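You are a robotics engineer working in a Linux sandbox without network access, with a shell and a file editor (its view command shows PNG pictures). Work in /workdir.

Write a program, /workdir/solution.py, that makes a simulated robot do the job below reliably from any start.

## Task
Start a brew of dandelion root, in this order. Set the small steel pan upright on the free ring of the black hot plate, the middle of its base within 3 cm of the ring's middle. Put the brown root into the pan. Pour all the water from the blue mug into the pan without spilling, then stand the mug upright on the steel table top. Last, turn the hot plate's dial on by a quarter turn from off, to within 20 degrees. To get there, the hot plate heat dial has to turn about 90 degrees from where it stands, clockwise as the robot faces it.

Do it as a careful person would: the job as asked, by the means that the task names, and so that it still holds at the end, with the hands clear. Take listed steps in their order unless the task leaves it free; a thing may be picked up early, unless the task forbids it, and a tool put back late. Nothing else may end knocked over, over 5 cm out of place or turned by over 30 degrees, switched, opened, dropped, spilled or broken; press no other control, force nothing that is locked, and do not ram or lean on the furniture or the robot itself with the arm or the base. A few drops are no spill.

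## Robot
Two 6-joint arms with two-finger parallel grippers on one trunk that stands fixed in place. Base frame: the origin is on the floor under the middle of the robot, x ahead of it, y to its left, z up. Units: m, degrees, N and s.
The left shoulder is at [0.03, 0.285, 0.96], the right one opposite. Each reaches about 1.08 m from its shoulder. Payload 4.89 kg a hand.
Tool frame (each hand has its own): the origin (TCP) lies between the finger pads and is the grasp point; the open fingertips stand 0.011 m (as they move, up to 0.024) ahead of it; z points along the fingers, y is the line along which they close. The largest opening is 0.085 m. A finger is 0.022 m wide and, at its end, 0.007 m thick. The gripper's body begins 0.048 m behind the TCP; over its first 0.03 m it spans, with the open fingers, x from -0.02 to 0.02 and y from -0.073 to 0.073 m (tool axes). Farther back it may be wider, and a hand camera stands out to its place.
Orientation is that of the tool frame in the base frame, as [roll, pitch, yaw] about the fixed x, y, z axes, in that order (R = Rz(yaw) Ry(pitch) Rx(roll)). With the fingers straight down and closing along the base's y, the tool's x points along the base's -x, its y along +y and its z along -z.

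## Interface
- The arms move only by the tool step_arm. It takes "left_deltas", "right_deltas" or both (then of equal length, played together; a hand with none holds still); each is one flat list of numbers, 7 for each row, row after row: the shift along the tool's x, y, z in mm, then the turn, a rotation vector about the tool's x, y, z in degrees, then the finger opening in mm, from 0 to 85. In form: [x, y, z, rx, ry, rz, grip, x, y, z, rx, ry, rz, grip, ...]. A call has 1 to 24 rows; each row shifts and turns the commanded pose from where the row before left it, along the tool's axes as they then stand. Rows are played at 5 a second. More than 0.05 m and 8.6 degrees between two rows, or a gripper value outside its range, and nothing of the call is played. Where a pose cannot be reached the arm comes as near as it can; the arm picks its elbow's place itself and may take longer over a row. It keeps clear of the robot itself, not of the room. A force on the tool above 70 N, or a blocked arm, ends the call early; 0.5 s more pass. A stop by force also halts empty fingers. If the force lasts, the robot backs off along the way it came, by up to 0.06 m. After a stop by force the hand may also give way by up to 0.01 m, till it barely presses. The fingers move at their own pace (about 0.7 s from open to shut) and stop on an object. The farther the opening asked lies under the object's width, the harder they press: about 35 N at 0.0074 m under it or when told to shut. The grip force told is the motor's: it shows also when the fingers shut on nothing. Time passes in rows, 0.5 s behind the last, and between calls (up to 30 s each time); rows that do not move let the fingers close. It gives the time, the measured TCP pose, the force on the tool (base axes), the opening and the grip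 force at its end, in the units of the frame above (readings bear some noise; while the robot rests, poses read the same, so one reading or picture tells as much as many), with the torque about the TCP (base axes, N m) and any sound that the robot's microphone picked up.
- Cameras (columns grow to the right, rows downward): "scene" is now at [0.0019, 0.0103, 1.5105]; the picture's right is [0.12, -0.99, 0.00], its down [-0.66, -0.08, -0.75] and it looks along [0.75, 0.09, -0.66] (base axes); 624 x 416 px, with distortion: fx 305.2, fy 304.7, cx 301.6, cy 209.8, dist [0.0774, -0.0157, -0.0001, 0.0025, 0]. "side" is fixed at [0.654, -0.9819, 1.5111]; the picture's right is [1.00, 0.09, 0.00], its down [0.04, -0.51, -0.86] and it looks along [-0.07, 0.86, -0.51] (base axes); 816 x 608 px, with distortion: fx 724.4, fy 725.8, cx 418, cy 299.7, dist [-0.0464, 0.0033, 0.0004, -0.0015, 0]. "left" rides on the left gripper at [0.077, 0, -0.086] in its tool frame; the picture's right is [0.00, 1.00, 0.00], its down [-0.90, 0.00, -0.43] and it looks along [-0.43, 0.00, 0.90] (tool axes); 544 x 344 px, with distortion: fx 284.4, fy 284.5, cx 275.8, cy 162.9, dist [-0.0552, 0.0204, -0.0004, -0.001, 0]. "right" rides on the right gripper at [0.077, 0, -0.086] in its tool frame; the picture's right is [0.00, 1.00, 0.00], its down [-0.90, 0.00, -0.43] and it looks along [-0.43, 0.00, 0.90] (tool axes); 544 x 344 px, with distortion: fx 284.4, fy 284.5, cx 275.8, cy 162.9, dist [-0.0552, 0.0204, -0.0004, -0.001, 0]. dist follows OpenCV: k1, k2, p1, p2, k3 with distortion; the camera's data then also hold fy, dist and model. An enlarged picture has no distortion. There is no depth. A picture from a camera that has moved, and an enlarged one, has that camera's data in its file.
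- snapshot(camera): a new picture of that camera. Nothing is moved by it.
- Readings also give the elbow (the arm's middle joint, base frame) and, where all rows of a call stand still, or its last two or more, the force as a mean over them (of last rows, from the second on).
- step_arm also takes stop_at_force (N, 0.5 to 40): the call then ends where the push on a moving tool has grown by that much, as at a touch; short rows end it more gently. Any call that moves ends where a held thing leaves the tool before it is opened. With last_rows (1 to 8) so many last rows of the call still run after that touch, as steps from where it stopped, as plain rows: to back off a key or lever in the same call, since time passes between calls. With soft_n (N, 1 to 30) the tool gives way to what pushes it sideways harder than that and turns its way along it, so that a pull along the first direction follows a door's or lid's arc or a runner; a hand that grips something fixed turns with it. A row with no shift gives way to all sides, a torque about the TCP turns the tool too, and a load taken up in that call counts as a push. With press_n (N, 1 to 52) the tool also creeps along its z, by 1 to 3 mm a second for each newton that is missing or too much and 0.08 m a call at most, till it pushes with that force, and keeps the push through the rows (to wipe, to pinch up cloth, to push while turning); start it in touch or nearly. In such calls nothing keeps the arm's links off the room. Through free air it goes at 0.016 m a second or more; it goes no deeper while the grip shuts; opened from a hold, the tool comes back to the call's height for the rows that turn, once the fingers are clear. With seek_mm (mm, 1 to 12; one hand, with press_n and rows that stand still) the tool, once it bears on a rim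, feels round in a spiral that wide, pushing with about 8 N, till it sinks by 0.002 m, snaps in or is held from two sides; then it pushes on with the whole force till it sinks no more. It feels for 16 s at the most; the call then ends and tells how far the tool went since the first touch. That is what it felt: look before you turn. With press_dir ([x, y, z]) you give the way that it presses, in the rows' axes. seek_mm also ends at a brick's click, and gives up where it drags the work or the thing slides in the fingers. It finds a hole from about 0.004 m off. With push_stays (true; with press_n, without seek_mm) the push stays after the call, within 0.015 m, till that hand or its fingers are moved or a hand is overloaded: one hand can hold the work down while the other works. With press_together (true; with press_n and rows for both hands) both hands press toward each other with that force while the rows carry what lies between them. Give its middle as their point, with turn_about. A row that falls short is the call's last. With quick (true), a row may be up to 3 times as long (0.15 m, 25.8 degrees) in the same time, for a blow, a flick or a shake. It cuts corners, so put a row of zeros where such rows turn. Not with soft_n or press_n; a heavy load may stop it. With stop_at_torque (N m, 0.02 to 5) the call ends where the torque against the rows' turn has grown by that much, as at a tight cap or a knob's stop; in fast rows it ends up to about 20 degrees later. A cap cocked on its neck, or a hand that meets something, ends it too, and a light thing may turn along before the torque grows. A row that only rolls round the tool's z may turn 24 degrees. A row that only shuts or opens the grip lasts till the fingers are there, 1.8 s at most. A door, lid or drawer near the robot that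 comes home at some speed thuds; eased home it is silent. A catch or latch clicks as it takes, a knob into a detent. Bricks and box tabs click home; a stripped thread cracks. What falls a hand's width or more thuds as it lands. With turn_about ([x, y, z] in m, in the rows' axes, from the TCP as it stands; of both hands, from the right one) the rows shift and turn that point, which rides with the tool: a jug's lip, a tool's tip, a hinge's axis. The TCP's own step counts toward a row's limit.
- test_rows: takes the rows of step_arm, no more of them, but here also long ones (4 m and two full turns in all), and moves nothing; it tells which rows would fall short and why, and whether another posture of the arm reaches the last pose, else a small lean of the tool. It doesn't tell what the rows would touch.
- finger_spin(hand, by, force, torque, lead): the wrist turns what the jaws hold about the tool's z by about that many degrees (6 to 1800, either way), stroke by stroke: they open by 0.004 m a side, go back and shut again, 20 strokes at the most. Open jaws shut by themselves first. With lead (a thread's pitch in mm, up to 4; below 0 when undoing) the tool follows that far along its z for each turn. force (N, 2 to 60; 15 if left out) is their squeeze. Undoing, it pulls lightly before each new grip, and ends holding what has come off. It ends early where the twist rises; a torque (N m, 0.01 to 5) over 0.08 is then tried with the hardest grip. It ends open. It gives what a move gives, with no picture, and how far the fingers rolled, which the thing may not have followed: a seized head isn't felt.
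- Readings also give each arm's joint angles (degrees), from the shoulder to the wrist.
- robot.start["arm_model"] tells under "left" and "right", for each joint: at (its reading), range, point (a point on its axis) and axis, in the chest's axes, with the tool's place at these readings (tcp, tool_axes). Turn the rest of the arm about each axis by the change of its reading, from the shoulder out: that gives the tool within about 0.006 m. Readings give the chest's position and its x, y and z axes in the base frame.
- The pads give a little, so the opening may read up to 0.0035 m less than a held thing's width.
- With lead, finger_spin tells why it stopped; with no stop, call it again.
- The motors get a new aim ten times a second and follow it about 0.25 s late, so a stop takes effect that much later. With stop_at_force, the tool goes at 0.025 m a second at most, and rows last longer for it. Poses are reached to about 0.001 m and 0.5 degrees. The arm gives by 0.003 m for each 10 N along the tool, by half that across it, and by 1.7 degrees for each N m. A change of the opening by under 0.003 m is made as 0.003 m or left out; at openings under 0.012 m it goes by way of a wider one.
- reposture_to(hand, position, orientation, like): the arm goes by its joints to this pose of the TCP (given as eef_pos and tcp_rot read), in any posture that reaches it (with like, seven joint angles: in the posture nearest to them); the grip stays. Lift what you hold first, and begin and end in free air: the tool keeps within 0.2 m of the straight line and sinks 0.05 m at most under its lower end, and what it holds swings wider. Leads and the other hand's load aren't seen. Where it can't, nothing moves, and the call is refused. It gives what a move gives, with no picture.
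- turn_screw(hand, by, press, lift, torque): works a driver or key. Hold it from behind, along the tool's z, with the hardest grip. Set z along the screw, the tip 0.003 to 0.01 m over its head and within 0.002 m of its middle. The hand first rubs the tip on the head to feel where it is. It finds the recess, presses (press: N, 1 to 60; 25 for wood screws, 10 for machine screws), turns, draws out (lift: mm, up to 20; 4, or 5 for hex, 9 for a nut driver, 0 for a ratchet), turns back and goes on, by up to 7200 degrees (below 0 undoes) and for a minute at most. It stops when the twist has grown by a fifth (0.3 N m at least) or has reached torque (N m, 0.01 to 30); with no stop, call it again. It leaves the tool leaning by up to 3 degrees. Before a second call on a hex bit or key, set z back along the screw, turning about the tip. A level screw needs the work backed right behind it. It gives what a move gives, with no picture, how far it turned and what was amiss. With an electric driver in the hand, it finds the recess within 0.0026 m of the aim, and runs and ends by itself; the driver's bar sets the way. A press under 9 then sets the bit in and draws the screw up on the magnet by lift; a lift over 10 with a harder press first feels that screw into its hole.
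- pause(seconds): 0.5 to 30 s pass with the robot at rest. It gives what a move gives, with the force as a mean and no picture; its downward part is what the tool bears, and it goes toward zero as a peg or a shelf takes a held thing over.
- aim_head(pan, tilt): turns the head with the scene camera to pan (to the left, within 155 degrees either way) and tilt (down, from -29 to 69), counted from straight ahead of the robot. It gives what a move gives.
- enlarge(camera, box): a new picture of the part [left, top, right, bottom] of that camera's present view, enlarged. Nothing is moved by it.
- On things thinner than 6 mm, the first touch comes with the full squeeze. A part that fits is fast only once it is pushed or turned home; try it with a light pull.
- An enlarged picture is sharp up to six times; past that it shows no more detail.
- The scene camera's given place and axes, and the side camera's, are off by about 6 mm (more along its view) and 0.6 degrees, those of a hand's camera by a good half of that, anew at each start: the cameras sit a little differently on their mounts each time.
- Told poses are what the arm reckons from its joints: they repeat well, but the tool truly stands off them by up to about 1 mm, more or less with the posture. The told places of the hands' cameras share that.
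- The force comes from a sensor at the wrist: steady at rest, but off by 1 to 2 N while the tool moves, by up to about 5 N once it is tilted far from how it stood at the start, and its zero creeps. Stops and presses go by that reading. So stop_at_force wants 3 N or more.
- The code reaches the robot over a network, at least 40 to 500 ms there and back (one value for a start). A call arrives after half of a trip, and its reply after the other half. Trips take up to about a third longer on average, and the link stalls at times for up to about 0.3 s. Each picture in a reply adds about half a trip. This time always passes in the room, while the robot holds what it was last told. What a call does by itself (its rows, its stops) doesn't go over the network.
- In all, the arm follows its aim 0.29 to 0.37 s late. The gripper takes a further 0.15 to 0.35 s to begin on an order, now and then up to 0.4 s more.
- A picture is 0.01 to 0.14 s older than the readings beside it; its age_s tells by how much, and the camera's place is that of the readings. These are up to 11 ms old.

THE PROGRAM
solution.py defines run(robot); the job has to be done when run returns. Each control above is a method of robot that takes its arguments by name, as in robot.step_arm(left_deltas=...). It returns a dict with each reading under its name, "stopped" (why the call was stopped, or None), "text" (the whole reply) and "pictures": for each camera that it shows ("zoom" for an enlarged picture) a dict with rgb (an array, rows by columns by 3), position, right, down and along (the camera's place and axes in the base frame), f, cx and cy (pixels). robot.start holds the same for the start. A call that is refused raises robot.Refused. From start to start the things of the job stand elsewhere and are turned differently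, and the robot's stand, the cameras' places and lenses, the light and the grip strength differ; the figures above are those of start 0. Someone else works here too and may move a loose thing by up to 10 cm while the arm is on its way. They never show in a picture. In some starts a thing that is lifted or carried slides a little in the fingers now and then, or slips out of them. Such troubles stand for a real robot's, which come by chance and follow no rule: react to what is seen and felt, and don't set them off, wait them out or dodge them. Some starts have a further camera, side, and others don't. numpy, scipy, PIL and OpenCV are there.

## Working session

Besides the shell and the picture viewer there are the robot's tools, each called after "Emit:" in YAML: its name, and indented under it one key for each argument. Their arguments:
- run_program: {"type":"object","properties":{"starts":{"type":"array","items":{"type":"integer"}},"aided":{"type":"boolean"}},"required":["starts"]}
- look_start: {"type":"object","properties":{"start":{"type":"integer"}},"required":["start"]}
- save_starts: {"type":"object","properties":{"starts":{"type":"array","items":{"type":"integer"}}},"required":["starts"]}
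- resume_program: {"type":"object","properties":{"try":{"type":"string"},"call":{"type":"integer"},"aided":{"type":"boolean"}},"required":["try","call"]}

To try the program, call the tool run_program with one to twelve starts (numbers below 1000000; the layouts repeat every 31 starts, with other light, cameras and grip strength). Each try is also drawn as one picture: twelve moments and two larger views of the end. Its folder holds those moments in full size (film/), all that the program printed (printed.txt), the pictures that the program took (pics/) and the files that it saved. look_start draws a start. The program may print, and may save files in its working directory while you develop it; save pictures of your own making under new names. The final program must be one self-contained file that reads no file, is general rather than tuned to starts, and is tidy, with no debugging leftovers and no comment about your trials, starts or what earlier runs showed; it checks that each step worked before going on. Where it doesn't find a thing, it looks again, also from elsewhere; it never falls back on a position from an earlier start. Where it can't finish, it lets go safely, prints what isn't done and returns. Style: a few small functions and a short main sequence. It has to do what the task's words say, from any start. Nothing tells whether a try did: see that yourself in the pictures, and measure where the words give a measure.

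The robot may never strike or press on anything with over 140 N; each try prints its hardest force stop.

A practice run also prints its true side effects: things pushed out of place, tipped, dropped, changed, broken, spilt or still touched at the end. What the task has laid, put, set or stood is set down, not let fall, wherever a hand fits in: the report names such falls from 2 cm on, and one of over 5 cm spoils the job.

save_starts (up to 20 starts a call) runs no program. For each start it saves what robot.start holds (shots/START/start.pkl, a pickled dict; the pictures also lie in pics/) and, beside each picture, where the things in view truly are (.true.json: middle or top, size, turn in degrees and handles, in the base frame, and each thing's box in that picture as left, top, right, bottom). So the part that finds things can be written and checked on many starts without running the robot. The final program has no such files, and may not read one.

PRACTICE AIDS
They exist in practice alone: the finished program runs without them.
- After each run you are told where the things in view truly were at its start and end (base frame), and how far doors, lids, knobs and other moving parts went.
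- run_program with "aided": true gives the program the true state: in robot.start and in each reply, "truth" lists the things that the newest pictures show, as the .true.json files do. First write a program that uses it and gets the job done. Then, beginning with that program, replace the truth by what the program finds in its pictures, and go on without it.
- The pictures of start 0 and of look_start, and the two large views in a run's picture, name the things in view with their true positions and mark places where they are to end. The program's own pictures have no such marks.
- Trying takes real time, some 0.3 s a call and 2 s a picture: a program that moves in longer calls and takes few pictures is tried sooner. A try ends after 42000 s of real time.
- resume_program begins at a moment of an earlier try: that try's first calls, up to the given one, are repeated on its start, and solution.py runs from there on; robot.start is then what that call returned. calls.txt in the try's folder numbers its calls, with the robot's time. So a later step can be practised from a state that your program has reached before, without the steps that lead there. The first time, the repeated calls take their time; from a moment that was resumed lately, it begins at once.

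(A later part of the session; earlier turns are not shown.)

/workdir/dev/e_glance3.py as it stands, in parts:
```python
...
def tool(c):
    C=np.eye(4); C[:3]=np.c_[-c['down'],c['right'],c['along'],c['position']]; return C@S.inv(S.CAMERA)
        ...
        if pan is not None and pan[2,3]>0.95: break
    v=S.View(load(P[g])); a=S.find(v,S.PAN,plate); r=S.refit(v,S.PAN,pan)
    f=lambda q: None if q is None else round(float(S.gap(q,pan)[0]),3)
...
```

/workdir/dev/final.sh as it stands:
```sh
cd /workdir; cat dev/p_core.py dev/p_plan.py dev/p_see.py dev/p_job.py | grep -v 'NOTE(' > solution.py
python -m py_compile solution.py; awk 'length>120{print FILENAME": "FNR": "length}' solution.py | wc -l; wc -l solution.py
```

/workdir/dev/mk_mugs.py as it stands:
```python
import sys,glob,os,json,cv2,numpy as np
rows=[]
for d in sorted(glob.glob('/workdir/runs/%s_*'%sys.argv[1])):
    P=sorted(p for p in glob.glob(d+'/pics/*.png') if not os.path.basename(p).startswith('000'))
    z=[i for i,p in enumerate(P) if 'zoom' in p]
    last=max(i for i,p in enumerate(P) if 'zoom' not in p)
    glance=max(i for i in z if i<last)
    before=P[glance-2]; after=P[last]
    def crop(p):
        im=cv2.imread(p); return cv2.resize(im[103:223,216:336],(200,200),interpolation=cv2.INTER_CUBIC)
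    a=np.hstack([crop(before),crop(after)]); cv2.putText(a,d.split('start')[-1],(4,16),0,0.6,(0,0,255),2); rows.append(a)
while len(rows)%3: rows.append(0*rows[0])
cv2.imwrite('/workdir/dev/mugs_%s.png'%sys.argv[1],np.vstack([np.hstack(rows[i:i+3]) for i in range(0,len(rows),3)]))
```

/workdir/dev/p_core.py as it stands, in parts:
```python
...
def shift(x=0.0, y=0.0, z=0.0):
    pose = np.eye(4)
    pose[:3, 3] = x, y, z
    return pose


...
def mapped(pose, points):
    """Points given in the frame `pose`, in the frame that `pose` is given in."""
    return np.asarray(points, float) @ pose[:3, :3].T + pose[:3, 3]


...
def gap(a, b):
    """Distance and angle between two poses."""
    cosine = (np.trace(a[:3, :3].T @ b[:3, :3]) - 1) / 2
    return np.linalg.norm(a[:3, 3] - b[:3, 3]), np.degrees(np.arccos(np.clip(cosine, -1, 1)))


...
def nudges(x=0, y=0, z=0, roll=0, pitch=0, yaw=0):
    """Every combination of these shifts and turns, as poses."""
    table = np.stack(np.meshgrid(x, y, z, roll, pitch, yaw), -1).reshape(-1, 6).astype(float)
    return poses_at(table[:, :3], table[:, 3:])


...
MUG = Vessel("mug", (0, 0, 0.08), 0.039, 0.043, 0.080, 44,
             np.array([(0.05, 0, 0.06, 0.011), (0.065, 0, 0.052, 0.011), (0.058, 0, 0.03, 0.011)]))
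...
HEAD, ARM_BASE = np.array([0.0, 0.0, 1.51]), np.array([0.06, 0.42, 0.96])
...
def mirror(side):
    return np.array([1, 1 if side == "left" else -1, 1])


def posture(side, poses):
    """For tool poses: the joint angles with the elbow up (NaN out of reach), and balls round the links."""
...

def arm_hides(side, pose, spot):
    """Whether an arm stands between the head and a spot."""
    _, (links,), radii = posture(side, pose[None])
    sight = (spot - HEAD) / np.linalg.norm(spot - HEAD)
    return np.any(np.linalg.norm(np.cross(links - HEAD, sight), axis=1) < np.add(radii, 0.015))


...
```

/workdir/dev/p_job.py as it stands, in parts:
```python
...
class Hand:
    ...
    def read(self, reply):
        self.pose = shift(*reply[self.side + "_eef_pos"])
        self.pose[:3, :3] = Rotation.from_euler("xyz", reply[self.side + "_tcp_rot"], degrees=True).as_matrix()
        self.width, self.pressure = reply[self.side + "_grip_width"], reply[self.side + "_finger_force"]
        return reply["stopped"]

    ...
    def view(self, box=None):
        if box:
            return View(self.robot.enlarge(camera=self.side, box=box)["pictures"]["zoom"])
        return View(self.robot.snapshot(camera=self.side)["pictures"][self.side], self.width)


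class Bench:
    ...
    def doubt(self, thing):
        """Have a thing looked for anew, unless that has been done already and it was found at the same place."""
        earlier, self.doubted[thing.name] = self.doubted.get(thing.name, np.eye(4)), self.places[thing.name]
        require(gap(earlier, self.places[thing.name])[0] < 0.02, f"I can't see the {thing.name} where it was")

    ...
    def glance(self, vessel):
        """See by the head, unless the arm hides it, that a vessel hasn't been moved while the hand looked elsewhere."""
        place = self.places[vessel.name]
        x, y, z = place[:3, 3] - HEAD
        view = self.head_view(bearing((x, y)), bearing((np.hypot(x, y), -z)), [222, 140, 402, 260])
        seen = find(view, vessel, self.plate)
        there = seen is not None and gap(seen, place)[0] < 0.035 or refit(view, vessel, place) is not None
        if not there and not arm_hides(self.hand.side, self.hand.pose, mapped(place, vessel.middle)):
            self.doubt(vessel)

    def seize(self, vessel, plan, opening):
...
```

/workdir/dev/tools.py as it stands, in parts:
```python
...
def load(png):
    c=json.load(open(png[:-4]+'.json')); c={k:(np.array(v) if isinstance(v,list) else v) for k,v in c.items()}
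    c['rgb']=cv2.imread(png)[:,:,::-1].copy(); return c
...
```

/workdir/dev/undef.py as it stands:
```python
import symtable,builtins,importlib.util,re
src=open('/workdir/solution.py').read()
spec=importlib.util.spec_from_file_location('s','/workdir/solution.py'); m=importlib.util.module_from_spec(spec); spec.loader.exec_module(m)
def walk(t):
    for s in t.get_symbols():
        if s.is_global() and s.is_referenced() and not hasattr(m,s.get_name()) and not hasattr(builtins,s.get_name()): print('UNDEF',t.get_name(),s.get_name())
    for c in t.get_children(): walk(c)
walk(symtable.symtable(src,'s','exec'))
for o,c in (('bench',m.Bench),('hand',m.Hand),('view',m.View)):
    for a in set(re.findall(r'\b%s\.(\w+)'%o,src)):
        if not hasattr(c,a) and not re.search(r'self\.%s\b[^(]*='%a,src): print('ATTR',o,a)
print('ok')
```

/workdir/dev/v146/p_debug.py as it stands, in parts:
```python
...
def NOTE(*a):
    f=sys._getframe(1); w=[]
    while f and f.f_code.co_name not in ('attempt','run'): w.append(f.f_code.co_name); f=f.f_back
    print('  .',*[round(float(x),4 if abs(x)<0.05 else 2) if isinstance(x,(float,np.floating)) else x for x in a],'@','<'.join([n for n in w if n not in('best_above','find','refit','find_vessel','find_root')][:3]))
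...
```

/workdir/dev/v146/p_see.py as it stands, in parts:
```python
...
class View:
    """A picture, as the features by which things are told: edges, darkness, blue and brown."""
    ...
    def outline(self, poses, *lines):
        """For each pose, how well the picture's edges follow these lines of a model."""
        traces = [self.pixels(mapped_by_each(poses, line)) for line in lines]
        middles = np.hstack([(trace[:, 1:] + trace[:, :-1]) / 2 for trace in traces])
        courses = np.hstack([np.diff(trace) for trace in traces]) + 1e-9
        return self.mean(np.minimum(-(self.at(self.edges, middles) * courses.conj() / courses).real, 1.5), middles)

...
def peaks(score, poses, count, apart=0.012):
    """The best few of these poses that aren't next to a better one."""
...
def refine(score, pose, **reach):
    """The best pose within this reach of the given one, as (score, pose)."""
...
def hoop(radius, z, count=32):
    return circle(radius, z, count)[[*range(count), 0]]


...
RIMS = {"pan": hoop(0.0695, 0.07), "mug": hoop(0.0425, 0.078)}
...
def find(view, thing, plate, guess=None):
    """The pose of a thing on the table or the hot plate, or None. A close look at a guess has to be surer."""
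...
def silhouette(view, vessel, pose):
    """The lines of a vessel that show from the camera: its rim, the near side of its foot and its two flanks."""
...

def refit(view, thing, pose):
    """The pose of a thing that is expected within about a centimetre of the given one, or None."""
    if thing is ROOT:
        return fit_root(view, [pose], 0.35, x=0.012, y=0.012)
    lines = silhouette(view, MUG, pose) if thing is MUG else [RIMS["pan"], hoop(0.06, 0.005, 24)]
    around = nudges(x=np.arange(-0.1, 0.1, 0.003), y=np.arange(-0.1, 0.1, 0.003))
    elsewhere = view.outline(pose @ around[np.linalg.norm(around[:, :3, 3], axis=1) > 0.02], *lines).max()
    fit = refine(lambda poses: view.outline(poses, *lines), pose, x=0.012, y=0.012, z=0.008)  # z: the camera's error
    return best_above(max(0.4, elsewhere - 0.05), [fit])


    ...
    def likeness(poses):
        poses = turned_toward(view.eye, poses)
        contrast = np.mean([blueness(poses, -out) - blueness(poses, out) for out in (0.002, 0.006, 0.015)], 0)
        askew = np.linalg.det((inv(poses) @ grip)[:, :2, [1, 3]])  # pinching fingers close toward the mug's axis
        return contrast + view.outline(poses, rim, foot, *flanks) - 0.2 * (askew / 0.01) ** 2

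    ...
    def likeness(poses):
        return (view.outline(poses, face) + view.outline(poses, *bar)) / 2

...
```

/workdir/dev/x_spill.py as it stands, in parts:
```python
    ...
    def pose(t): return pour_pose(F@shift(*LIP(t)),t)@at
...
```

```bash
cd /workdir; python - <<'EOF'
def rep(a,b):
    global s
    assert s.count(a)==1,a
    s=s.replace(a,b)
p='dev/p_job.py'; s=open(p).read()
rep('''        seen = find(view, vessel, self.plate)
        there = seen is not None and gap(seen, place)[0] < 0.035 or refit(view, vessel, place) is not None
        if not there and not arm_hides(self.hand.side, self.hand.pose, mapped(place, vessel.middle)):
            self.doubt(vessel)
''','''        seen = next(peaks(vessel_likeness(view, vessel, place), place @ AROUND, 1))
        NOTE('glance', gap(seen, place)[0])
        if gap(seen, place)[0] > 0.038 and not arm_hides(self.hand.side, self.hand.pose, view.eye, place[:3, 3]):
            self.doubt(vessel)
''')
open(p,'w').write(s)
p='dev/p_core.py'; s=open(p).read()
rep('''def arm_hides(side, pose, spot):
    """Whether an arm stands between the head and a spot."""
    _, (links,), radii = posture(side, pose[None])
    sight = (spot - HEAD) / np.linalg.norm(spot - HEAD)
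    return np.any(np.linalg.norm(np.cross(links - HEAD, sight), axis=1) < np.add(radii, 0.015))
''','''def arm_hides(side, pose, eye, spot):
    """Whether an arm stands between an eye and a spot."""
    _, (links,), radii = posture(side, pose[None])
    sight = (spot - eye) / np.linalg.norm(spot - eye)
    return np.any(np.linalg.norm(np.cross(links - eye, sight), axis=1) < np.add(radii, 0.015))
''')
open(p,'w').write(s)
p='dev/p_see.py'; s=open(p).read()
rep('''def refit(view, thing, pose):''','''AROUND = nudges(x=np.arange(-0.1, 0.1, 0.003), y=np.arange(-0.1, 0.1, 0.003))


def vessel_likeness(view, vessel, pose):
    """A score for the poses near this one."""
    lines = silhouette(view, MUG, pose) if vessel is MUG else [RIMS["pan"], hoop(0.06, 0.005, 24)]
    return lambda poses: view.outline(poses, *lines)


def refit(view, thing, pose):''')
rep('''    lines = silhouette(view, MUG, pose) if thing is MUG else [RIMS["pan"], hoop(0.06, 0.005, 24)]
    around = nudges(x=np.arange(-0.1, 0.1, 0.003), y=np.arange(-0.1, 0.1, 0.003))
    elsewhere = view.outline(pose @ around[np.linalg.norm(around[:, :3, 3], axis=1) > 0.02], *lines).max()
    fit = refine(lambda poses: view.outline(poses, *lines), pose, x=0.012, y=0.012, z=0.008)  # z: the camera's error
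''','''    likeness = vessel_likeness(view, thing, pose)
    elsewhere = likeness(pose @ AROUND[np.linalg.norm(AROUND[:, :3, 3], axis=1) > 0.02]).max()
    fit = refine(likeness, pose, x=0.012, y=0.012, z=0.008)  # z: the camera's error
''')
open(p,'w').write(s)
s=open('dev/e_glance3.py').read()
s=s[:s.index("    v=S.View(load(P[g])); a=")]+'''    v=S.View(load(P[g])); side='left' if 'left' in P[g+1] else 'right'; T=tool(load(P[g+1]))
    off=lambda q: S.gap(next(S.peaks(S.vessel_likeness(v,S.PAN,q),q@S.AROUND,1)),q)[0]
    h=S.arm_hides(side,T,v.eye,pan[:3,3])
    n=sum(off(S.shift(0.06*np.cos(k*np.pi/4),0.06*np.sin(k*np.pi/4))@pan)>0.038 for k in range(8))
    print(d[-3:],'%.0f'%(1000*off(pan)),'H' if h else '',n,end=' | ',flush=True)
'''
open('dev/e_glance3.py','w').write(s)
EOF
sh dev/final.sh; python dev/e_glance3.py
```

```text
0
1256 solution.py
200 30 H 6 | 201 18  8 | 202 11  8 | 203 14  8 | 204 15  8 | 205 5  8 | 206 6  8 | 207 12  8 | 208 24  7 | 209 30  7 | 210 17 H 8 | 211 24  8 | 212 14  8 | 213 25 H 8 | 214 4  8 | 215 8 H 8 | 216 10  8 | 217 11  8 | 227 18  8 | 228 23  8 | 229 14  8 | 230 25  7 | 231 4 H 8 | 240 31  8 | 241 13  8 | 242 13  8 | 243 14  8 | 244 8 H 8 | 245 20  8 | 246 94  8 | 247 19  8 | 248 20  8 | 249 13  8 | 250 1  8 | 251 26  7 | 
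```

```bash
cd /workdir; python - <<'EOF'
def rep(a,b):
    global s
    assert s.count(a)==1,a
    s=s.replace(a,b)
p='dev/p_core.py'; s=open(p).read()
rep('''    _, (links,), radii = posture(side, pose[None])
    sight = (spot - eye) / np.linalg.norm(spot - eye)
    return np.any(np.linalg.norm(np.cross(links - eye, sight), axis=1) < np.add(radii, 0.015))
''','''    _, (links,), _ = posture(side, pose[None])
    upper_arm = links[1] + np.outer((0.2, 0.4, 0.6), ARM_BASE * mirror(side) - links[2])
    sight = (spot - eye) / np.linalg.norm(spot - eye)
    return np.linalg.norm(np.cross(np.r_[links, upper_arm] - eye, sight), axis=1).min() < 0.075
''')
open(p,'w').write(s)
EOF
sh dev/final.sh; python dev/e_glance3.py; echo; python dev/undef.py | grep -v "UNDEF top"; python dev/mk_mugs.py 146
```

```text
0
1257 solution.py
200 30 H 6 | 201 18  8 | 202 11  8 | 203 14  8 | 204 15  8 | 205 5  8 | 206 6  8 | 207 12  8 | 208 24  7 | 209 30  7 | 210 17  8 | 211 24  8 | 212 14  8 | 213 25 H 8 | 214 4  8 | 215 8 H 8 | 216 10  8 | 217 11  8 | 227 18  8 | 228 23  8 | 229 14  8 | 230 25  7 | 231 4 H 8 | 240 31  8 | 241 13  8 | 242 13  8 | 243 14  8 | 244 8 H 8 | 245 20  8 | 246 94 H 8 | 247 19  8 | 248 20  8 | 249 13  8 | 250 1  8 | 251 26  7 | 
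ok
```

View /workdir/dev/mugs_146.png

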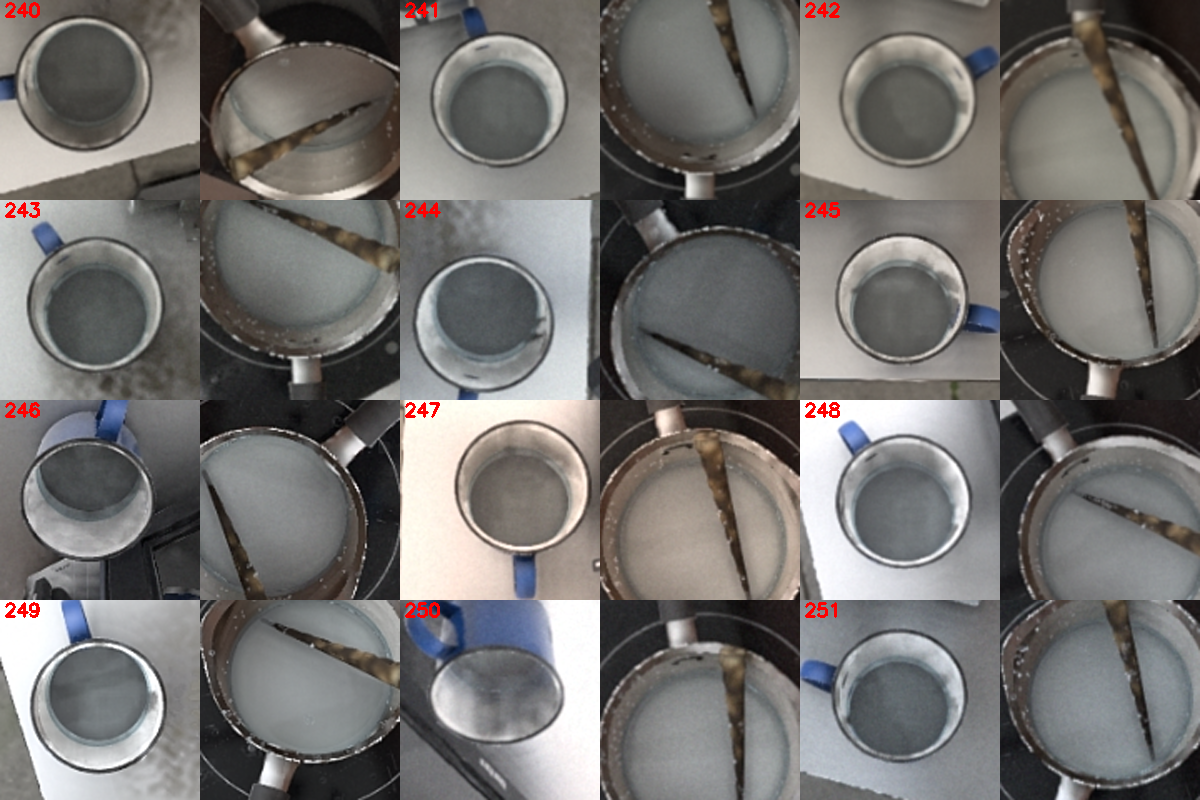

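```bash
cd /workdir; python - <<'EOF'
p='dev/mk_mugs.py'; s=open(p).read()
s=s.replace("after=P[last]","after=P[last-1]").replace("np.hstack([crop(before),crop(after)])","np.hstack([crop(before),crop(after),crop(P[last])])").replace("(200,200)","(140,140)")
open(p,'w').write(s)
EOF
sh dev/final.sh; grep -c "NOTE" solution.py; cp solution.py dev/final_151.py; mkdir -p dev/v151; cp dev/p_*.py dev/v151/
```

```text
0
1257 solution.py
0
```

Emit:
run_program:
  starts: [252,253,254,255,256,257,258,259,260,261,262,273]

```text
start 252: the program ran to its end; ended at 233 s after 106 calls; force stops 0; side effects: none; picture: runs/151_start252/film.png
truly, at the start (base frame, m): milk pan middle [0.784, 0.103, 0.949], turned 180.0 degrees; hot plate top [0.815, -0.15, 0.965], turned -90.0 degrees; dandelion root middle [0.553, 0.088, 0.908], turned 76.0 degrees; enamel mug middle [0.595, 0.277, 0.94], turned -177.0 degrees; cooking table top top [0.824, 0.2, 0.9], turned -90.0 degrees; hot plate heat dial middle [0.619, -0.23, 0.937], turned to 210.0 degrees (shut 210.0, open 0.0); mini oven temperature dial middle [0.683, 0.318, 1.092], turned to -0.0 degrees (shut 0.0, open 270.0); mini oven timer dial middle [0.683, 0.318, 0.994], turned to -0.0 degrees (shut 0.0, open 270.0)
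truly, at the end (base frame, m): milk pan middle [0.771, -0.216, 1.014], turned -121.0 degrees; hot plate top [0.815, -0.15, 0.965], turned -90.0 degrees; dandelion root middle [0.832, -0.142, 1.005], turned -54.0 degrees; pan top [0.813, -0.154, 0.97], turned -121.0 degrees; enamel mug middle [0.634, 0.138, 0.94], turned 173.0 degrees; cooking table top top [0.824, 0.2, 0.9], turned -90.0 degrees; hot plate heat dial middle [0.619, -0.231, 0.937], turned to 119.8 degrees (shut 210.0, open 0.0)
truly, parts that move: hot plate heat dial turns from 210 (shut) to 0 (open) degrees: 210 at the start, 119.8 to 210 on the way, 119.8 at the end; mini oven temperature dial turns from 0 (shut) to 270 (open) degrees: -0 at the start, -0 to -0 on the way, -0 at the end; mini oven timer dial turns from 0 (shut) to 270 (open) degrees: -0 at the start, -0 to -0 on the way, -0 at the end; mini oven door turns from 0 (shut) to 88 (open) degrees: -0 at the start, -0 to -0 on the way, -0 at the end
The brew is started.

start 253: the program ran to its end; ended at 236 s after 114 calls; force stops 0; side effects: none; picture: runs/151_start253/film.png
truly, at the start (base frame, m): milk pan middle [0.89, 0.038, 0.949], turned 180.0 degrees; hot plate top [0.865, -0.25, 0.965], turned -90.0 degrees; dandelion root middle [0.637, -0.164, 0.908], turned -105.0 degrees; enamel mug middle [0.65, 0.115, 0.94], turned 90.0 degrees; cooking table top top [0.874, 0.1, 0.9], turned -90.0 degrees; hot plate heat dial middle [0.669, -0.33, 0.937], turned to 210.0 degrees (shut 210.0, open 0.0); mini oven temperature dial middle [0.733, 0.219, 1.092], turned to -0.0 degrees (shut 0.0, open 270.0)
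truly, at the end (base frame, m): milk pan middle [0.828, -0.315, 1.014], turned -125.0 degrees; hot plate top [0.866, -0.25, 0.965], turned -90.0 degrees; dandelion root middle [0.895, -0.246, 1.005], turned -65.0 degrees; pan top [0.874, -0.256, 0.97], turned -125.0 degrees; enamel mug middle [0.709, 0.028, 0.94], turned 33.0 degrees; cooking table top top [0.874, 0.1, 0.9], turned -90.0 degrees; hot plate heat dial middle [0.67, -0.331, 0.937], turned to 119.7 degrees (shut 210.0, open 0.0)
truly, parts that move: hot plate heat dial turns from 210 (shut) to 0 (open) degrees: 210 at the start, 119.7 to 210 on the way, 119.7 at the end; mini oven temperature dial turns from 0 (shut) to 270 (open) degrees: -0 at the start, -0 to -0 on the way, -0 at the end; mini oven timer dial turns from 0 (shut) to 270 (open) degrees: -0 at the start, -0 to -0 on the way, -0 at the end; mini oven door turns from 0 (shut) to 88 (open) degrees: -0 at the start, -0 to -0 on the way, -0 at the end; kettle lid turns from 0 (shut) to 82 (open) degrees: -0 at the start, -0 to -0 on the way, -0 at the end; kettle switch turns from 0 (shut) to 14 (open) degrees: 0 at the start, 0 to 0 on the way, 0 at the end
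The brew is started.

start 254: the program ran to its end; ended at 231 s after 103 calls; force stops 0; side effects: none; picture: runs/151_start254/film.png
truly, at the start (base frame, m): milk pan middle [0.678, 0.127, 0.949], turned 180.0 degrees; hot plate top [0.815, -0.2, 0.965], turned -90.0 degrees; dandelion root middle [0.56, -0.077, 0.908], turned -82.0 degrees; pan top [0.753, 0.124, 0.905], turned 180.0 degrees; enamel mug middle [0.626, 0.327, 0.94], turned 105.0 degrees; cooking table top top [0.824, 0.15, 0.9], turned -90.0 degrees; hot plate heat dial middle [0.619, -0.28, 0.937], turned to 210.0 degrees (shut 210.0, open 0.0); mini oven temperature dial middle [0.683, 0.268, 1.092], turned to -0.0 degrees (shut 0.0, open 270.0); hot plate middle [0.795, -0.2, 0.932], turned -90.0 degrees
truly, at the end (base frame, m): milk pan middle [0.776, -0.262, 1.014], turned -120.0 degrees; hot plate top [0.815, -0.2, 0.965], turned -90.0 degrees; dandelion root middle [0.835, -0.188, 1.005], turned -60.0 degrees; pan top [0.816, -0.199, 0.97], turned -120.0 degrees; enamel mug middle [0.637, 0.09, 0.94], turned 139.0 degrees; cooking table top top [0.824, 0.15, 0.9], turned -90.0 degrees; hot plate heat dial middle [0.618, -0.279, 0.937], turned to 119.7 degrees (shut 210.0, open 0.0)
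truly, parts that move: hot plate heat dial turns from 210 (shut) to 0 (open) degrees: 210 at the start, 119.7 to 210 on the way, 119.7 at the end; mini oven temperature dial turns from 0 (shut) to 270 (open) degrees: -0 at the start, -0 to -0 on the way, -0 at the end; mini oven timer dial turns from 0 (shut) to 270 (open) degrees: -0 at the start, -0 to -0 on the way, -0 at the end; mini oven door turns from 0 (shut) to 88 (open) degrees: -0 at the start, -0 to -0 on the way, -0 at the end; kettle lid turns from 0 (shut) to 82 (open) degrees: -0 at the start, -0 to -0 on the way, -0 at the end; kettle switch turns from 0 (shut) to 14 (open) degrees: 0 at the start, 0 to 0 on the way, 0 at the end
The brew is started.

start 255: the program ran to its end; ended at 227 s after 103 calls; force stops 0; side effects: none; picture: runs/151_start255/film.png
truly, at the start (base frame, m): milk pan middle [0.834, -0.02, 0.949], turned 180.0 degrees; hot plate top [0.815, -0.25, 0.965], turned -90.0 degrees; dandelion root middle [0.609, -0.027, 0.908], turned -162.0 degrees; enamel mug middle [0.619, 0.261, 0.94], turned 65.0 degrees; cooking table top top [0.824, 0.1, 0.9], turned -90.0 degrees; hot plate heat dial middle [0.619, -0.33, 0.937], turned to 210.0 degrees (shut 210.0, open 0.0); mini oven temperature dial middle [0.683, 0.219, 1.092], turned to -0.0 degrees (shut 0.0, open 270.0); hot plate middle [0.795, -0.25, 0.932], turned -90.0 degrees; mini oven timer dial middle [0.683, 0.219, 0.994], turned to -0.0 degrees (shut 0.0, open 270.0)
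truly, at the end (base frame, m): milk pan middle [0.78, -0.313, 1.014], turned -122.0 degrees; hot plate top [0.815, -0.25, 0.965], turned -90.0 degrees; dandelion root middle [0.843, -0.252, 1.004], turned 78.0 degrees; pan top [0.823, -0.251, 0.97], turned -122.0 degrees; enamel mug middle [0.667, 0.017, 0.94], turned -39.0 degrees; cooking table top top [0.824, 0.1, 0.9], turned -90.0 degrees; hot plate heat dial middle [0.619, -0.33, 0.937], turned to 120.0 degrees (shut 210.0, open 0.0)
truly, parts that move: hot plate heat dial turns from 210 (shut) to 0 (open) degrees: 210 at the start, 120 to 210 on the way, 120 at the end; mini oven temperature dial turns from 0 (shut) to 270 (open) degrees: -0 at the start, -0 to -0 on the way, -0 at the end; mini oven timer dial turns from 0 (shut) to 270 (open) degrees: -0 at the start, -0 to -0 on the way, -0 at the end; mini oven door turns from 0 (shut) to 88 (open) degrees: -0 at the start, -0 to -0 on the way, -0 at the end; kettle switch turns from 0 (shut) to 14 (open) degrees: 0 at the start, 0 to 0 on the way, 0 at the end
The brew is started.

start 256: the program ran to its end; ended at 230 s after 117 calls; force stops 0; side effects: none; picture: runs/151_start256/film.png
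truly, at the start (base frame, m): milk pan middle [0.831, 0.14, 0.949], turned 180.0 degrees; hot plate top [0.815, -0.15, 0.965], turned -90.0 degrees; dandelion root middle [0.566, -0.052, 0.908], turned -95.0 degrees; enamel mug middle [0.58, 0.37, 0.94], turned -170.0 degrees; cooking table top top [0.824, 0.2, 0.9], turned -90.0 degrees; hot plate heat dial middle [0.619, -0.23, 0.937], turned to 210.0 degrees (shut 210.0, open 0.0); mini oven temperature dial middle [0.683, 0.318, 1.092], turned to -0.0 degrees (shut 0.0, open 270.0); mini oven timer dial middle [0.683, 0.318, 0.994], turned to -0.0 degrees (shut 0.0, open 270.0)
truly, at the end (base frame, m): milk pan middle [0.813, -0.077, 1.014], turned 94.0 degrees; hot plate top [0.815, -0.15, 0.965], turned -90.0 degrees; dandelion root middle [0.831, -0.143, 1.005], turned -62.0 degrees; pan top [0.814, -0.152, 0.97], turned 94.0 degrees; enamel mug middle [0.637, 0.133, 0.94], turned -179.0 degrees; cooking table top top [0.824, 0.2, 0.9], turned -90.0 degrees; hot plate heat dial middle [0.619, -0.23, 0.937], turned to 119.9 degrees (shut 210.0, open 0.0)
truly, parts that move: hot plate heat dial turns from 210 (shut) to 0 (open) degrees: 210 at the start, 119.9 to 210 on the way, 119.9 at the end; mini oven temperature dial turns from 0 (shut) to 270 (open) degrees: -0 at the start, -0 to -0 on the way, -0 at the end; mini oven timer dial turns from 0 (shut) to 270 (open) degrees: -0 at the start, -0 to -0 on the way, -0 at the end; mini oven door turns from 0 (shut) to 88 (open) degrees: -0 at the start, -0 to -0 on the way, -0 at the end; kettle lid turns from 0 (shut) to 82 (open) degrees: -0 at the start, -0 to -0 on the way, -0 at the end; kettle switch turns from 0 (shut) to 14 (open) degrees: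 0 at the start, 0 to 0 on the way, 0 at the end
I can't see the pan where it was. I'll try again.
The brew is started.

start 257: the program ran to its end; ended at 172 s after 67 calls; force stops 0; side effects: pan tipped; picture: runs/151_start257/film.png
truly, at the start (base frame, m): milk pan middle [0.9, 0.061, 0.949], turned 180.0 degrees; hot plate top [0.865, -0.2, 0.965], turned -90.0 degrees; dandelion root middle [0.594, -0.137, 0.908], turned -90.0 degrees; enamel mug middle [0.65, 0.165, 0.94], turned 90.0 degrees; cooking table top top [0.874, 0.15, 0.9], turned -90.0 degrees; hot plate heat dial middle [0.669, -0.28, 0.937], turned to 210.0 degrees (shut 210.0, open 0.0); mini oven temperature dial middle [0.733, 0.268, 1.092], turned to -0.0 degrees (shut 0.0, open 270.0)
truly, at the end (base frame, m): milk pan middle [0.899, 0.039, 0.941], turned 150.0 degrees; hot plate top [0.865, -0.2, 0.965], turned -90.0 degrees; dandelion root middle [0.594, -0.137, 0.908], turned -90.0 degrees; pan top [0.957, -0.026, 0.945], turned 150.0 degrees; enamel mug middle [0.65, 0.165, 0.94], turned 90.0 degrees; cooking table top top [0.874, 0.15, 0.9], turned -90.0 degrees; hot plate heat dial middle [0.669, -0.28, 0.937], turned to 210.0 degrees (shut 210.0, open 0.0); hot plate middle [0.845, -0.2, 0.932], turned -90.0 degrees; hot plate plug middle [1.188, -0.12, 1.12], turned -90.0 degrees; hot plate cord middle [1.131, -0.136, 0.952]
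truly, parts that move: hot plate heat dial turns from 210 (shut) to 0 (open) degrees: 210 at the start, 210 to 210 on the way, 210 at the end; mini oven temperature dial turns from 0 (shut) to 270 (open) degrees: -0 at the start, -0 to -0 on the way, -0 at the end; mini oven timer dial turns from 0 (shut) to 270 (open) degrees: -0 at the start, -0 to -0 on the way, -0 at the end; mini oven door turns from 0 (shut) to 88 (open) degrees: -0 at the start, -0 to -0 on the way, -0 at the end
the arm was stopped: stopped in row 5 (right hand): the held thing left the tool; the commanded pose is now the measured one. I'll try again.
I can't find the pan. I'll try again.
I can't see the pan where it was. I'll try again.
the fingers missed the pan. I'll try again.
I can't see the pan where it was.
Stopping, as that went wrong too often.
Not done: set the pan on the ring; put the root into the pan; pour the water; stand the mug on the table; turn the dial.

start 258: the program ran to its end; ended at 238 s after 108 calls; force stops 0; side effects: none; picture: runs/151_start258/film.png
truly, at the start (base frame, m): milk pan middle [0.887, 0.096, 0.949], turned 180.0 degrees; hot plate top [0.865, -0.25, 0.965], turned -90.0 degrees; dandelion root middle [0.654, -0.039, 0.908], turned -135.0 degrees; enamel mug middle [0.657, 0.141, 0.94], turned -71.0 degrees; cooking table top top [0.874, 0.1, 0.9], turned -90.0 degrees; hot plate heat dial middle [0.669, -0.33, 0.937], turned to 210.0 degrees (shut 210.0, open 0.0); mini oven temperature dial middle [0.733, 0.219, 1.092], turned to -0.0 degrees (shut 0.0, open 270.0); mini oven timer dial middle [0.733, 0.219, 0.994], turned to -0.0 degrees (shut 0.0, open 270.0); mini oven door middle [0.747, 0.439, 1.043],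 turned to -0.0 degrees (shut 0.0, open 88.0)
truly, at the end (base frame, m): milk pan middle [0.827, -0.312, 1.014], turned -122.0 degrees; hot plate top [0.865, -0.25, 0.965], turned -90.0 degrees; dandelion root middle [0.887, -0.238, 1.005], turned -54.0 degrees; pan top [0.869, -0.25, 0.97], turned -122.0 degrees; enamel mug middle [0.71, 0.043, 0.94], turned 34.0 degrees; cooking table top top [0.874, 0.1, 0.9], turned -90.0 degrees; hot plate heat dial middle [0.668, -0.329, 0.937], turned to 120.3 degrees (shut 210.0, open 0.0)
truly, parts that move: hot plate heat dial turns from 210 (shut) to 0 (open) degrees: 210 at the start, 120.3 to 210 on the way, 120.3 at the end; mini oven temperature dial turns from 0 (shut) to 270 (open) degrees: -0 at the start, -0 to -0 on the way, -0 at the end; mini oven timer dial turns from 0 (shut) to 270 (open) degrees: -0 at the start, -0 to -0 on the way, -0 at the end; mini oven door turns from 0 (shut) to 88 (open) degrees: -0 at the start, -0 to -0 on the way, -0 at the end; kettle lid turns from 0 (shut) to 82 (open) degrees: -0 at the start, -0 to -0 on the way, -0 at the end; kettle switch turns from 0 (shut) to 14 (open) degrees: 0 at the start, 0 to 0 on the way, 0 at the end
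I can't see the pan where it was. I'll try again.
The brew is started.

start 259: the program ran to its end; ended at 242 s after 119 calls; force stops 0; side effects: none; picture: runs/151_start259/film.png
truly, at the start (base frame, m): milk pan middle [0.808, 0.102, 0.949], turned 180.0 degrees; hot plate top [0.815, -0.2, 0.965], turned -90.0 degrees; dandelion root middle [0.571, -0.038, 0.908], turned 91.0 degrees; enamel mug middle [0.577, 0.181, 0.94], turned 179.0 degrees; cooking table top top [0.824, 0.15, 0.9], turned -90.0 degrees; hot plate heat dial middle [0.619, -0.28, 0.937], turned to 210.0 degrees (shut 210.0, open 0.0); mini oven temperature dial middle [0.683, 0.268, 1.092], turned to -0.0 degrees (shut 0.0, open 270.0); mini oven timer dial middle [0.683, 0.268, 0.994], turned to -0.0 degrees (shut 0.0, open 270.0); mini oven door middle [0.697, 0.489, 1.043], turned to -0.0 degrees (shut 0.0, open 88.0)
truly, at the end (base frame, m): milk pan middle [0.774, -0.261, 1.014], turned -120.0 degrees; hot plate top [0.815, -0.2, 0.965], turned -90.0 degrees; dandelion root middle [0.832, -0.188, 1.004], turned -63.0 degrees; pan top [0.815, -0.198, 0.97], turned -120.0 degrees; enamel mug middle [0.633, 0.091, 0.94], turned 143.0 degrees; cooking table top top [0.824, 0.15, 0.9], turned -90.0 degrees; hot plate heat dial middle [0.618, -0.279, 0.937], turned to 119.8 degrees (shut 210.0, open 0.0)
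truly, parts that move: hot plate heat dial turns from 210 (shut) to 0 (open) degrees: 210 at the start, 119.8 to 210 on the way, 119.8 at the end; mini oven temperature dial turns from 0 (shut) to 270 (open) degrees: -0 at the start, -0 to -0 on the way, -0 at the end; mini oven timer dial turns from 0 (shut) to 270 (open) degrees: -0 at the start, -0 to -0 on the way, -0 at the end; mini oven door turns from 0 (shut) to 88 (open) degrees: -0 at the start, -0 to -0 on the way, -0 at the end
I can't see the pan where it was. I'll try again.
The brew is started.

start 260: the program ran to its end; ended at 231 s after 115 calls; force stops 0; side effects: none; picture: runs/151_start260/film.png
truly, at the start (base frame, m): milk pan middle [0.806, 0.16, 0.949], turned 180.0 degrees; hot plate top [0.815, -0.15, 0.965], turned -90.0 degrees; dandelion root middle [0.586, -0.144, 0.908], turned 85.0 degrees; enamel mug middle [0.583, 0.103, 0.94], turned 0.0 degrees; cooking table top top [0.824, 0.2, 0.9], turned -90.0 degrees; hot plate heat dial middle [0.619, -0.23, 0.937], turned to 210.0 degrees (shut 210.0, open 0.0); mini oven temperature dial middle [0.683, 0.318, 1.092], turned to -0.0 degrees (shut 0.0, open 270.0); mini oven timer dial middle [0.683, 0.318, 0.994], turned to -0.0 degrees (shut 0.0, open 270.0); hot plate middle [0.795, -0.15, 0.932], turned -90.0 degrees
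truly, at the end (base frame, m): milk pan middle [0.824, -0.071, 1.014], turned 87.0 degrees; hot plate top [0.815, -0.149, 0.965], turned -90.0 degrees; dandelion root middle [0.838, -0.136, 1.005], turned 100.0 degrees; pan top [0.816, -0.145, 0.97], turned 87.0 degrees; enamel mug middle [0.662, 0.134, 0.94], turned 6.0 degrees; cooking table top top [0.824, 0.2, 0.9], turned -90.0 degrees; hot plate heat dial middle [0.618, -0.228, 0.937], turned to 119.5 degrees (shut 210.0, open 0.0)
truly, parts that move: hot plate heat dial turns from 210 (shut) to 0 (open) degrees: 210 at the start, 119.5 to 210 on the way, 119.5 at the end; mini oven temperature dial turns from 0 (shut) to 270 (open) degrees: -0 at the start, -0 to -0 on the way, -0 at the end; mini oven timer dial turns from 0 (shut) to 270 (open) degrees: -0 at the start, -0 to -0 on the way, -0 at the end; mini oven door turns from 0 (shut) to 88 (open) degrees: -0 at the start, -0 to -0 on the way, -0 at the end
The brew is started.

start 261: the program ran to its end; ended at 227 s after 103 calls; force stops 0; side effects: none; picture: runs/151_start261/film.png
truly, at the start (base frame, m): milk pan middle [0.702, 0.083, 0.949], turned 180.0 degrees; hot plate top [0.815, -0.25, 0.965], turned -90.0 degrees; dandelion root middle [0.57, -0.2, 0.908], turned 80.0 degrees; pan top [0.777, 0.08, 0.905], turned 180.0 degrees; enamel mug middle [0.596, 0.261, 0.94], turned 119.0 degrees; cooking table top top [0.824, 0.1, 0.9], turned -90.0 degrees; hot plate heat dial middle [0.619, -0.33, 0.937], turned to 210.0 degrees (shut 210.0, open 0.0); mini oven temperature dial middle [0.683, 0.219, 1.092], turned to -0.0 degrees (shut 0.0, open 270.0)
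truly, at the end (base frame, m): milk pan middle [0.82, -0.174, 1.014], turned 89.0 degrees; hot plate top [0.815, -0.25, 0.965], turned -90.0 degrees; dandelion root middle [0.836, -0.239, 1.005], turned -62.0 degrees; pan top [0.815, -0.249, 0.97], turned 89.0 degrees; enamel mug middle [0.637, 0.041, 0.94], turned 156.0 degrees; cooking table top top [0.824, 0.1, 0.9], turned -90.0 degrees; hot plate heat dial middle [0.618, -0.329, 0.937], turned to 120.8 degrees (shut 210.0, open 0.0)
truly, parts that move: hot plate heat dial turns from 210 (shut) to 0 (open) degrees: 210 at the start, 120.8 to 210 on the way, 120.8 at the end; mini oven temperature dial turns from 0 (shut) to 270 (open) degrees: -0 at the start, -0 to -0 on the way, -0 at the end; mini oven timer dial turns from 0 (shut) to 270 (open) degrees: -0 at the start, -0 to -0 on the way, -0 at the end; mini oven door turns from 0 (shut) to 88 (open) degrees: -0 at the start, -0 to -0 on the way, -0 at the end; kettle lid turns from 0 (shut) to 82 (open) degrees: -0 at the start, -0 to -0 on the way, -0 at the end; kettle switch turns from 0 (shut) to 14 (open) degrees: 0 at the start, 0 to 0 on the way, 0 at the end
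The brew is started.

start 262: the program ran to its end; ended at 216 s after 104 calls; force stops 0; side effects: none; picture: runs/151_start262/film.png
truly, at the start (base frame, m): milk pan middle [0.716, -0.569, 0.949], turned 135.0 degrees; hot plate top [0.471, -0.753, 0.965], turned -135.0 degrees; dandelion root middle [0.439, -0.434, 0.908], turned 10.0 degrees; pan top [0.766, -0.624, 0.905], turned 135.0 degrees; enamel mug middle [0.679, -0.197, 0.94], turned -124.0 degrees; cooking table top top [0.724, -0.512, 0.9], turned -135.0 degrees; hot plate heat dial middle [0.275, -0.67, 0.937], turned to 210.0 degrees (shut 210.0, open 0.0); hot plate middle [0.456, -0.739, 0.932], turned -135.0 degrees; mini oven temperature dial middle [0.708, -0.328, 1.092], turned to -0.0 degrees (shut 0.0, open 270.0)
truly, at the end (base frame, m): milk pan middle [0.396, -0.775, 1.014], turned -165.0 degrees; hot plate top [0.47, -0.753, 0.965], turned -135.0 degrees; dandelion root middle [0.458, -0.759, 1.001], turned 92.0 degrees; pan top [0.47, -0.759, 0.97], turned -165.0 degrees; enamel mug middle [0.538, -0.446, 0.94], turned -150.0 degrees; cooking table top top [0.724, -0.512, 0.9], turned -135.0 degrees; hot plate heat dial middle [0.275, -0.671, 0.937], turned to 119.7 degrees (shut 210.0, open 0.0); hot plate middle [0.456, -0.739, 0.932], turned -135.0 degrees
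truly, parts that move: hot plate heat dial turns from 210 (shut) to 0 (open) degrees: 210 at the start, 119.7 to 210 on the way, 119.7 at the end; mini oven temperature dial turns from 0 (shut) to 270 (open) degrees: -0 at the start, -0 to -0 on the way, -0 at the end; mini oven timer dial turns from 0 (shut) to 270 (open) degrees: -0 at the start, -0 to -0 on the way, -0 at the end; mini oven door turns from 0 (shut) to 88 (open) degrees: -0 at the start, -0 to -0 on the way, -0 at the end
The brew is started.

start 273: the program ran to its end; ended at 223 s after 102 calls; force stops 0; side effects: none; picture: runs/151_start273/film.png
truly, at the start (base frame, m): milk pan middle [0.651, 0.136, 0.949], turned 180.0 degrees; hot plate top [0.815, -0.15, 0.965], turned -90.0 degrees; dandelion root middle [0.564, -0.183, 0.908], turned -60.0 degrees; pan top [0.726, 0.133, 0.905], turned 180.0 degrees; enamel mug middle [0.607, 0.309, 0.94], turned -45.0 degrees; cooking table top top [0.824, 0.2, 0.9], turned -90.0 degrees; hot plate heat dial middle [0.619, -0.23, 0.937], turned to 210.0 degrees (shut 210.0, open 0.0); mini oven temperature dial middle [0.683, 0.318, 1.092], turned to -0.0 degrees (shut 0.0, open 270.0); mini oven timer dial middle [0.683, 0.318, 0.994], turned to -0.0 degrees (shut 0.0, open 270.0)
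truly, at the end (base frame, m): milk pan middle [0.808, -0.08, 1.014], turned 96.0 degrees; hot plate top [0.816, -0.15, 0.965], turned -90.0 degrees; dandelion root middle [0.829, -0.15, 1.004], turned 93.0 degrees; pan top [0.813, -0.155, 0.97], turned 96.0 degrees; enamel mug middle [0.638, 0.125, 0.94], turned -148.0 degrees; cooking table top top [0.824, 0.2, 0.9], turned -90.0 degrees; hot plate heat dial middle [0.62, -0.231, 0.937], turned to 120.1 degrees (shut 210.0, open 0.0)
truly, parts that move: hot plate heat dial turns from 210 (shut) to 0 (open) degrees: 210 at the start, 120.1 to 210 on the way, 120.1 at the end; mini oven temperature dial turns from 0 (shut) to 270 (open) degrees: -0 at the start, -0 to -0 on the way, -0 at the end; mini oven timer dial turns from 0 (shut) to 270 (open) degrees: -0 at the start, -0 to -0 on the way, -0 at the end; mini oven door turns from 0 (shut) to 88 (open) degrees: -0 at the start, -0 to -0 on the way, -0 at the end; kettle lid turns from 0 (shut) to 82 (open) degrees: -0 at the start, -0 to -0 on the way, -0 at the end; kettle switch turns from 0 (shut) to 14 (open) degrees: 0 at the start, 0 to 0 on the way, 0 at the end
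The brew is started.
```

```bash
cd /workdir; sed -n 12,30p runs/151_start257/calls.txt | tr '\n' ';'; ls runs/151_start257/pics | grep png | tr '\n' ' '; ls runs/151_start257/film; python - <<'EOF'
import cv2,glob,os,numpy as np
d='/workdir/runs/151_start257'
P=sorted(p for p in glob.glob(d+'/pics/*.png') if not os.path.basename(p).startswith('000'))[3:9]
ims=[]
for p in P:
    im=cv2.resize(cv2.imread(p),(435,275)); cv2.putText(im,os.path.basename(p)[:3],(4,16),0,0.6,(0,255,255),2); ims.append(im)
cv2.imwrite('/tmp/m.png',np.vstack([np.hstack(ims[i:i+3]) for i in (0,3)]))
EOF
```

```text
12 33.4 s step_arm;13 35.0 s step_arm;14 35.3 s snapshot;15 37.0 s step_arm;16 40.2 s step_arm;17 41.9 s step_arm;18 44.0 s step_arm;19 46.0 s step_arm;20 47.5 s step_arm;21 49.5 s step_arm;22 51.5 s step_arm;23 51.8 s snapshot;24 54.5 s step_arm;25 54.9 s snapshot;26 58.1 s step_arm;27 58.4 s snapshot;28 61.8 s step_arm;29 62.1 s snapshot;30 65.4 s step_arm;000_left.png 000_right.png 000_scene.png 000_side.png 005_zoom.png 009_right.png 012_right.png 014_right.png 018_right.png 030_right.png 032_right.png 035_right.png 037_right.png 040_right.png 043_right.png 046_right.png 050_right.png 055_right.png 061_right.png 064_right.png 069_right.png 073_right.png 076_right.png 084_right.png 087_right.png 00_0s.png
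01_16s.png
02_33s.png
03_46s.png
04_58s.png
05_71s.png
06_90s.png
07_102s.png
08_121s.png
09_136s.png
10_159s.png
11_172s.png
```

View /tmp/m.png

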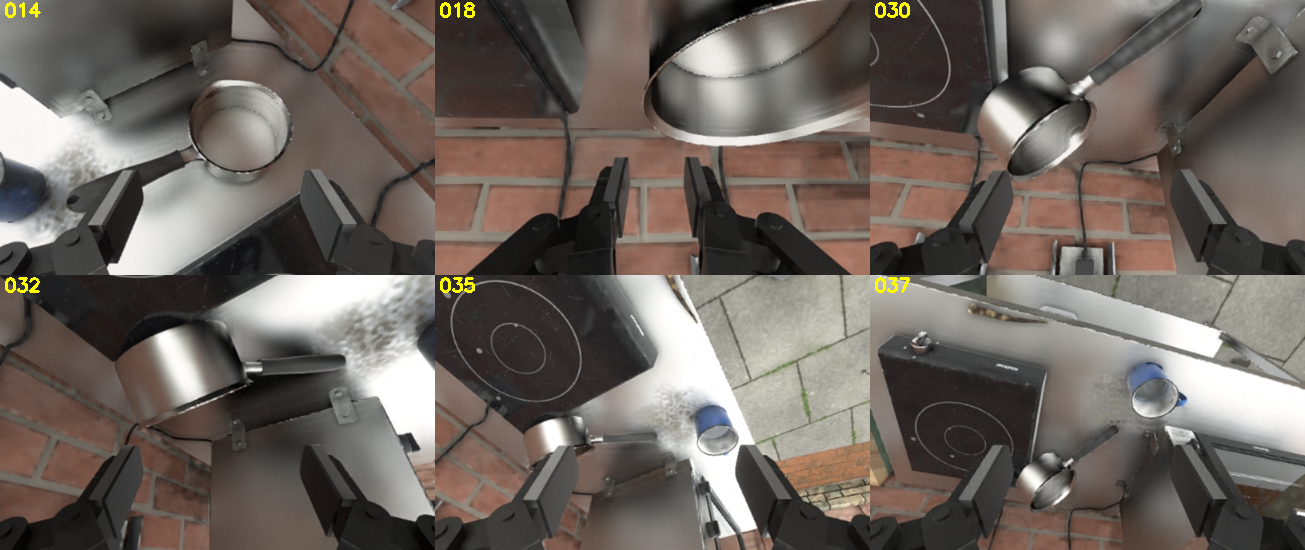

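```bash
cd /workdir; cat > solution.py <<'EOF'
def run(robot):
    for t in robot.snapshot(camera="scene")["truth"] + robot.snapshot(camera="right")["truth"]:
        if "pan" in t["name"]: print(t)
EOF
```

```text
(no output)
```

Emit:
resume_program:
  try: "151_start257"
  call: 21
  aided: true

```text
start 257: the program ran to its end; ended at 51 s after 2 calls; force stops 0; side effects: pan tipped; picture: runs/152_start257/film.png
truly, at the start (base frame, m): milk pan middle [0.9, 0.061, 0.949], turned 180.0 degrees; hot plate top [0.865, -0.2, 0.965], turned -90.0 degrees; dandelion root middle [0.594, -0.137, 0.908], turned -90.0 degrees; enamel mug middle [0.65, 0.165, 0.94], turned 90.0 degrees; cooking table top top [0.874, 0.15, 0.9], turned -90.0 degrees; hot plate heat dial middle [0.669, -0.28, 0.937], turned to 210.0 degrees (shut 210.0, open 0.0); mini oven temperature dial middle [0.733, 0.268, 1.092], turned to -0.0 degrees (shut 0.0, open 270.0)
truly, at the end (base frame, m): milk pan middle [0.899, 0.039, 0.941], turned 150.0 degrees; hot plate top [0.865, -0.2, 0.965], turned -90.0 degrees; dandelion root middle [0.594, -0.137, 0.908], turned -90.0 degrees; pan top [0.957, -0.026, 0.945], turned 150.0 degrees; enamel mug middle [0.65, 0.165, 0.94], turned 90.0 degrees; cooking table top top [0.874, 0.15, 0.9], turned -90.0 degrees; hot plate heat dial middle [0.669, -0.28, 0.937], turned to 210.0 degrees (shut 210.0, open 0.0); hot plate plug middle [1.188, -0.12, 1.12], turned -90.0 degrees; hot plate middle [0.845, -0.2, 0.932], turned -90.0 degrees; mini oven plug middle [1.188, 0.11, 1.12], turned -90.0 degrees; hot plate cord middle [1.131, -0.136, 0.952]; mini oven cord middle [1.148, 0.157, 0.949]; mini oven temperature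 dial middle [0.733, 0.268, 1.092], turned to -0.0 degrees (shut 0.0, open 270.0); mini oven timer dial middle [0.733, 0.268, 0.994], turned to -0.0 degrees (shut 0.0, open 270.0)
truly, parts that move: hot plate heat dial turns from 210 (shut) to 0 (open) degrees: 210 at the start, 210 to 210 on the way, 210 at the end; mini oven temperature dial turns from 0 (shut) to 270 (open) degrees: -0 at the start, -0 to -0 on the way, -0 at the end; mini oven timer dial turns from 0 (shut) to 270 (open) degrees: -0 at the start, -0 to -0 on the way, -0 at the end
{'name': 'milk pan', 'centre': [0.899, 0.039, 0.941], 'size': [0.288, 0.145, 0.098], 'yaw': 150.0, 'tilt': 43, 'foot_top_z': [0.802, 1.08], 'handles': [[0.831, 0.093, 0.923]]}
{'name': 'pan', 'top': [0.957, -0.026, 0.945], 'size': [0.093, 0.093], 'yaw': 150.0}
{'name': 'milk pan', 'centre': [0.899, 0.039, 0.941], 'size': [0.288, 0.145, 0.098], 'yaw': 150.0, 'tilt': 43, 'foot_top_z': [0.802, 1.08], 'handles': [[0.831, 0.093, 0.923]]}
{'name': 'pan', 'top': [0.957, -0.026, 0.945], 'size': [0.093, 0.093], 'yaw': 150.0}
```

```bash
cd /workdir; cp dev/final_151.py solution.py
```

```text
(no output)
```

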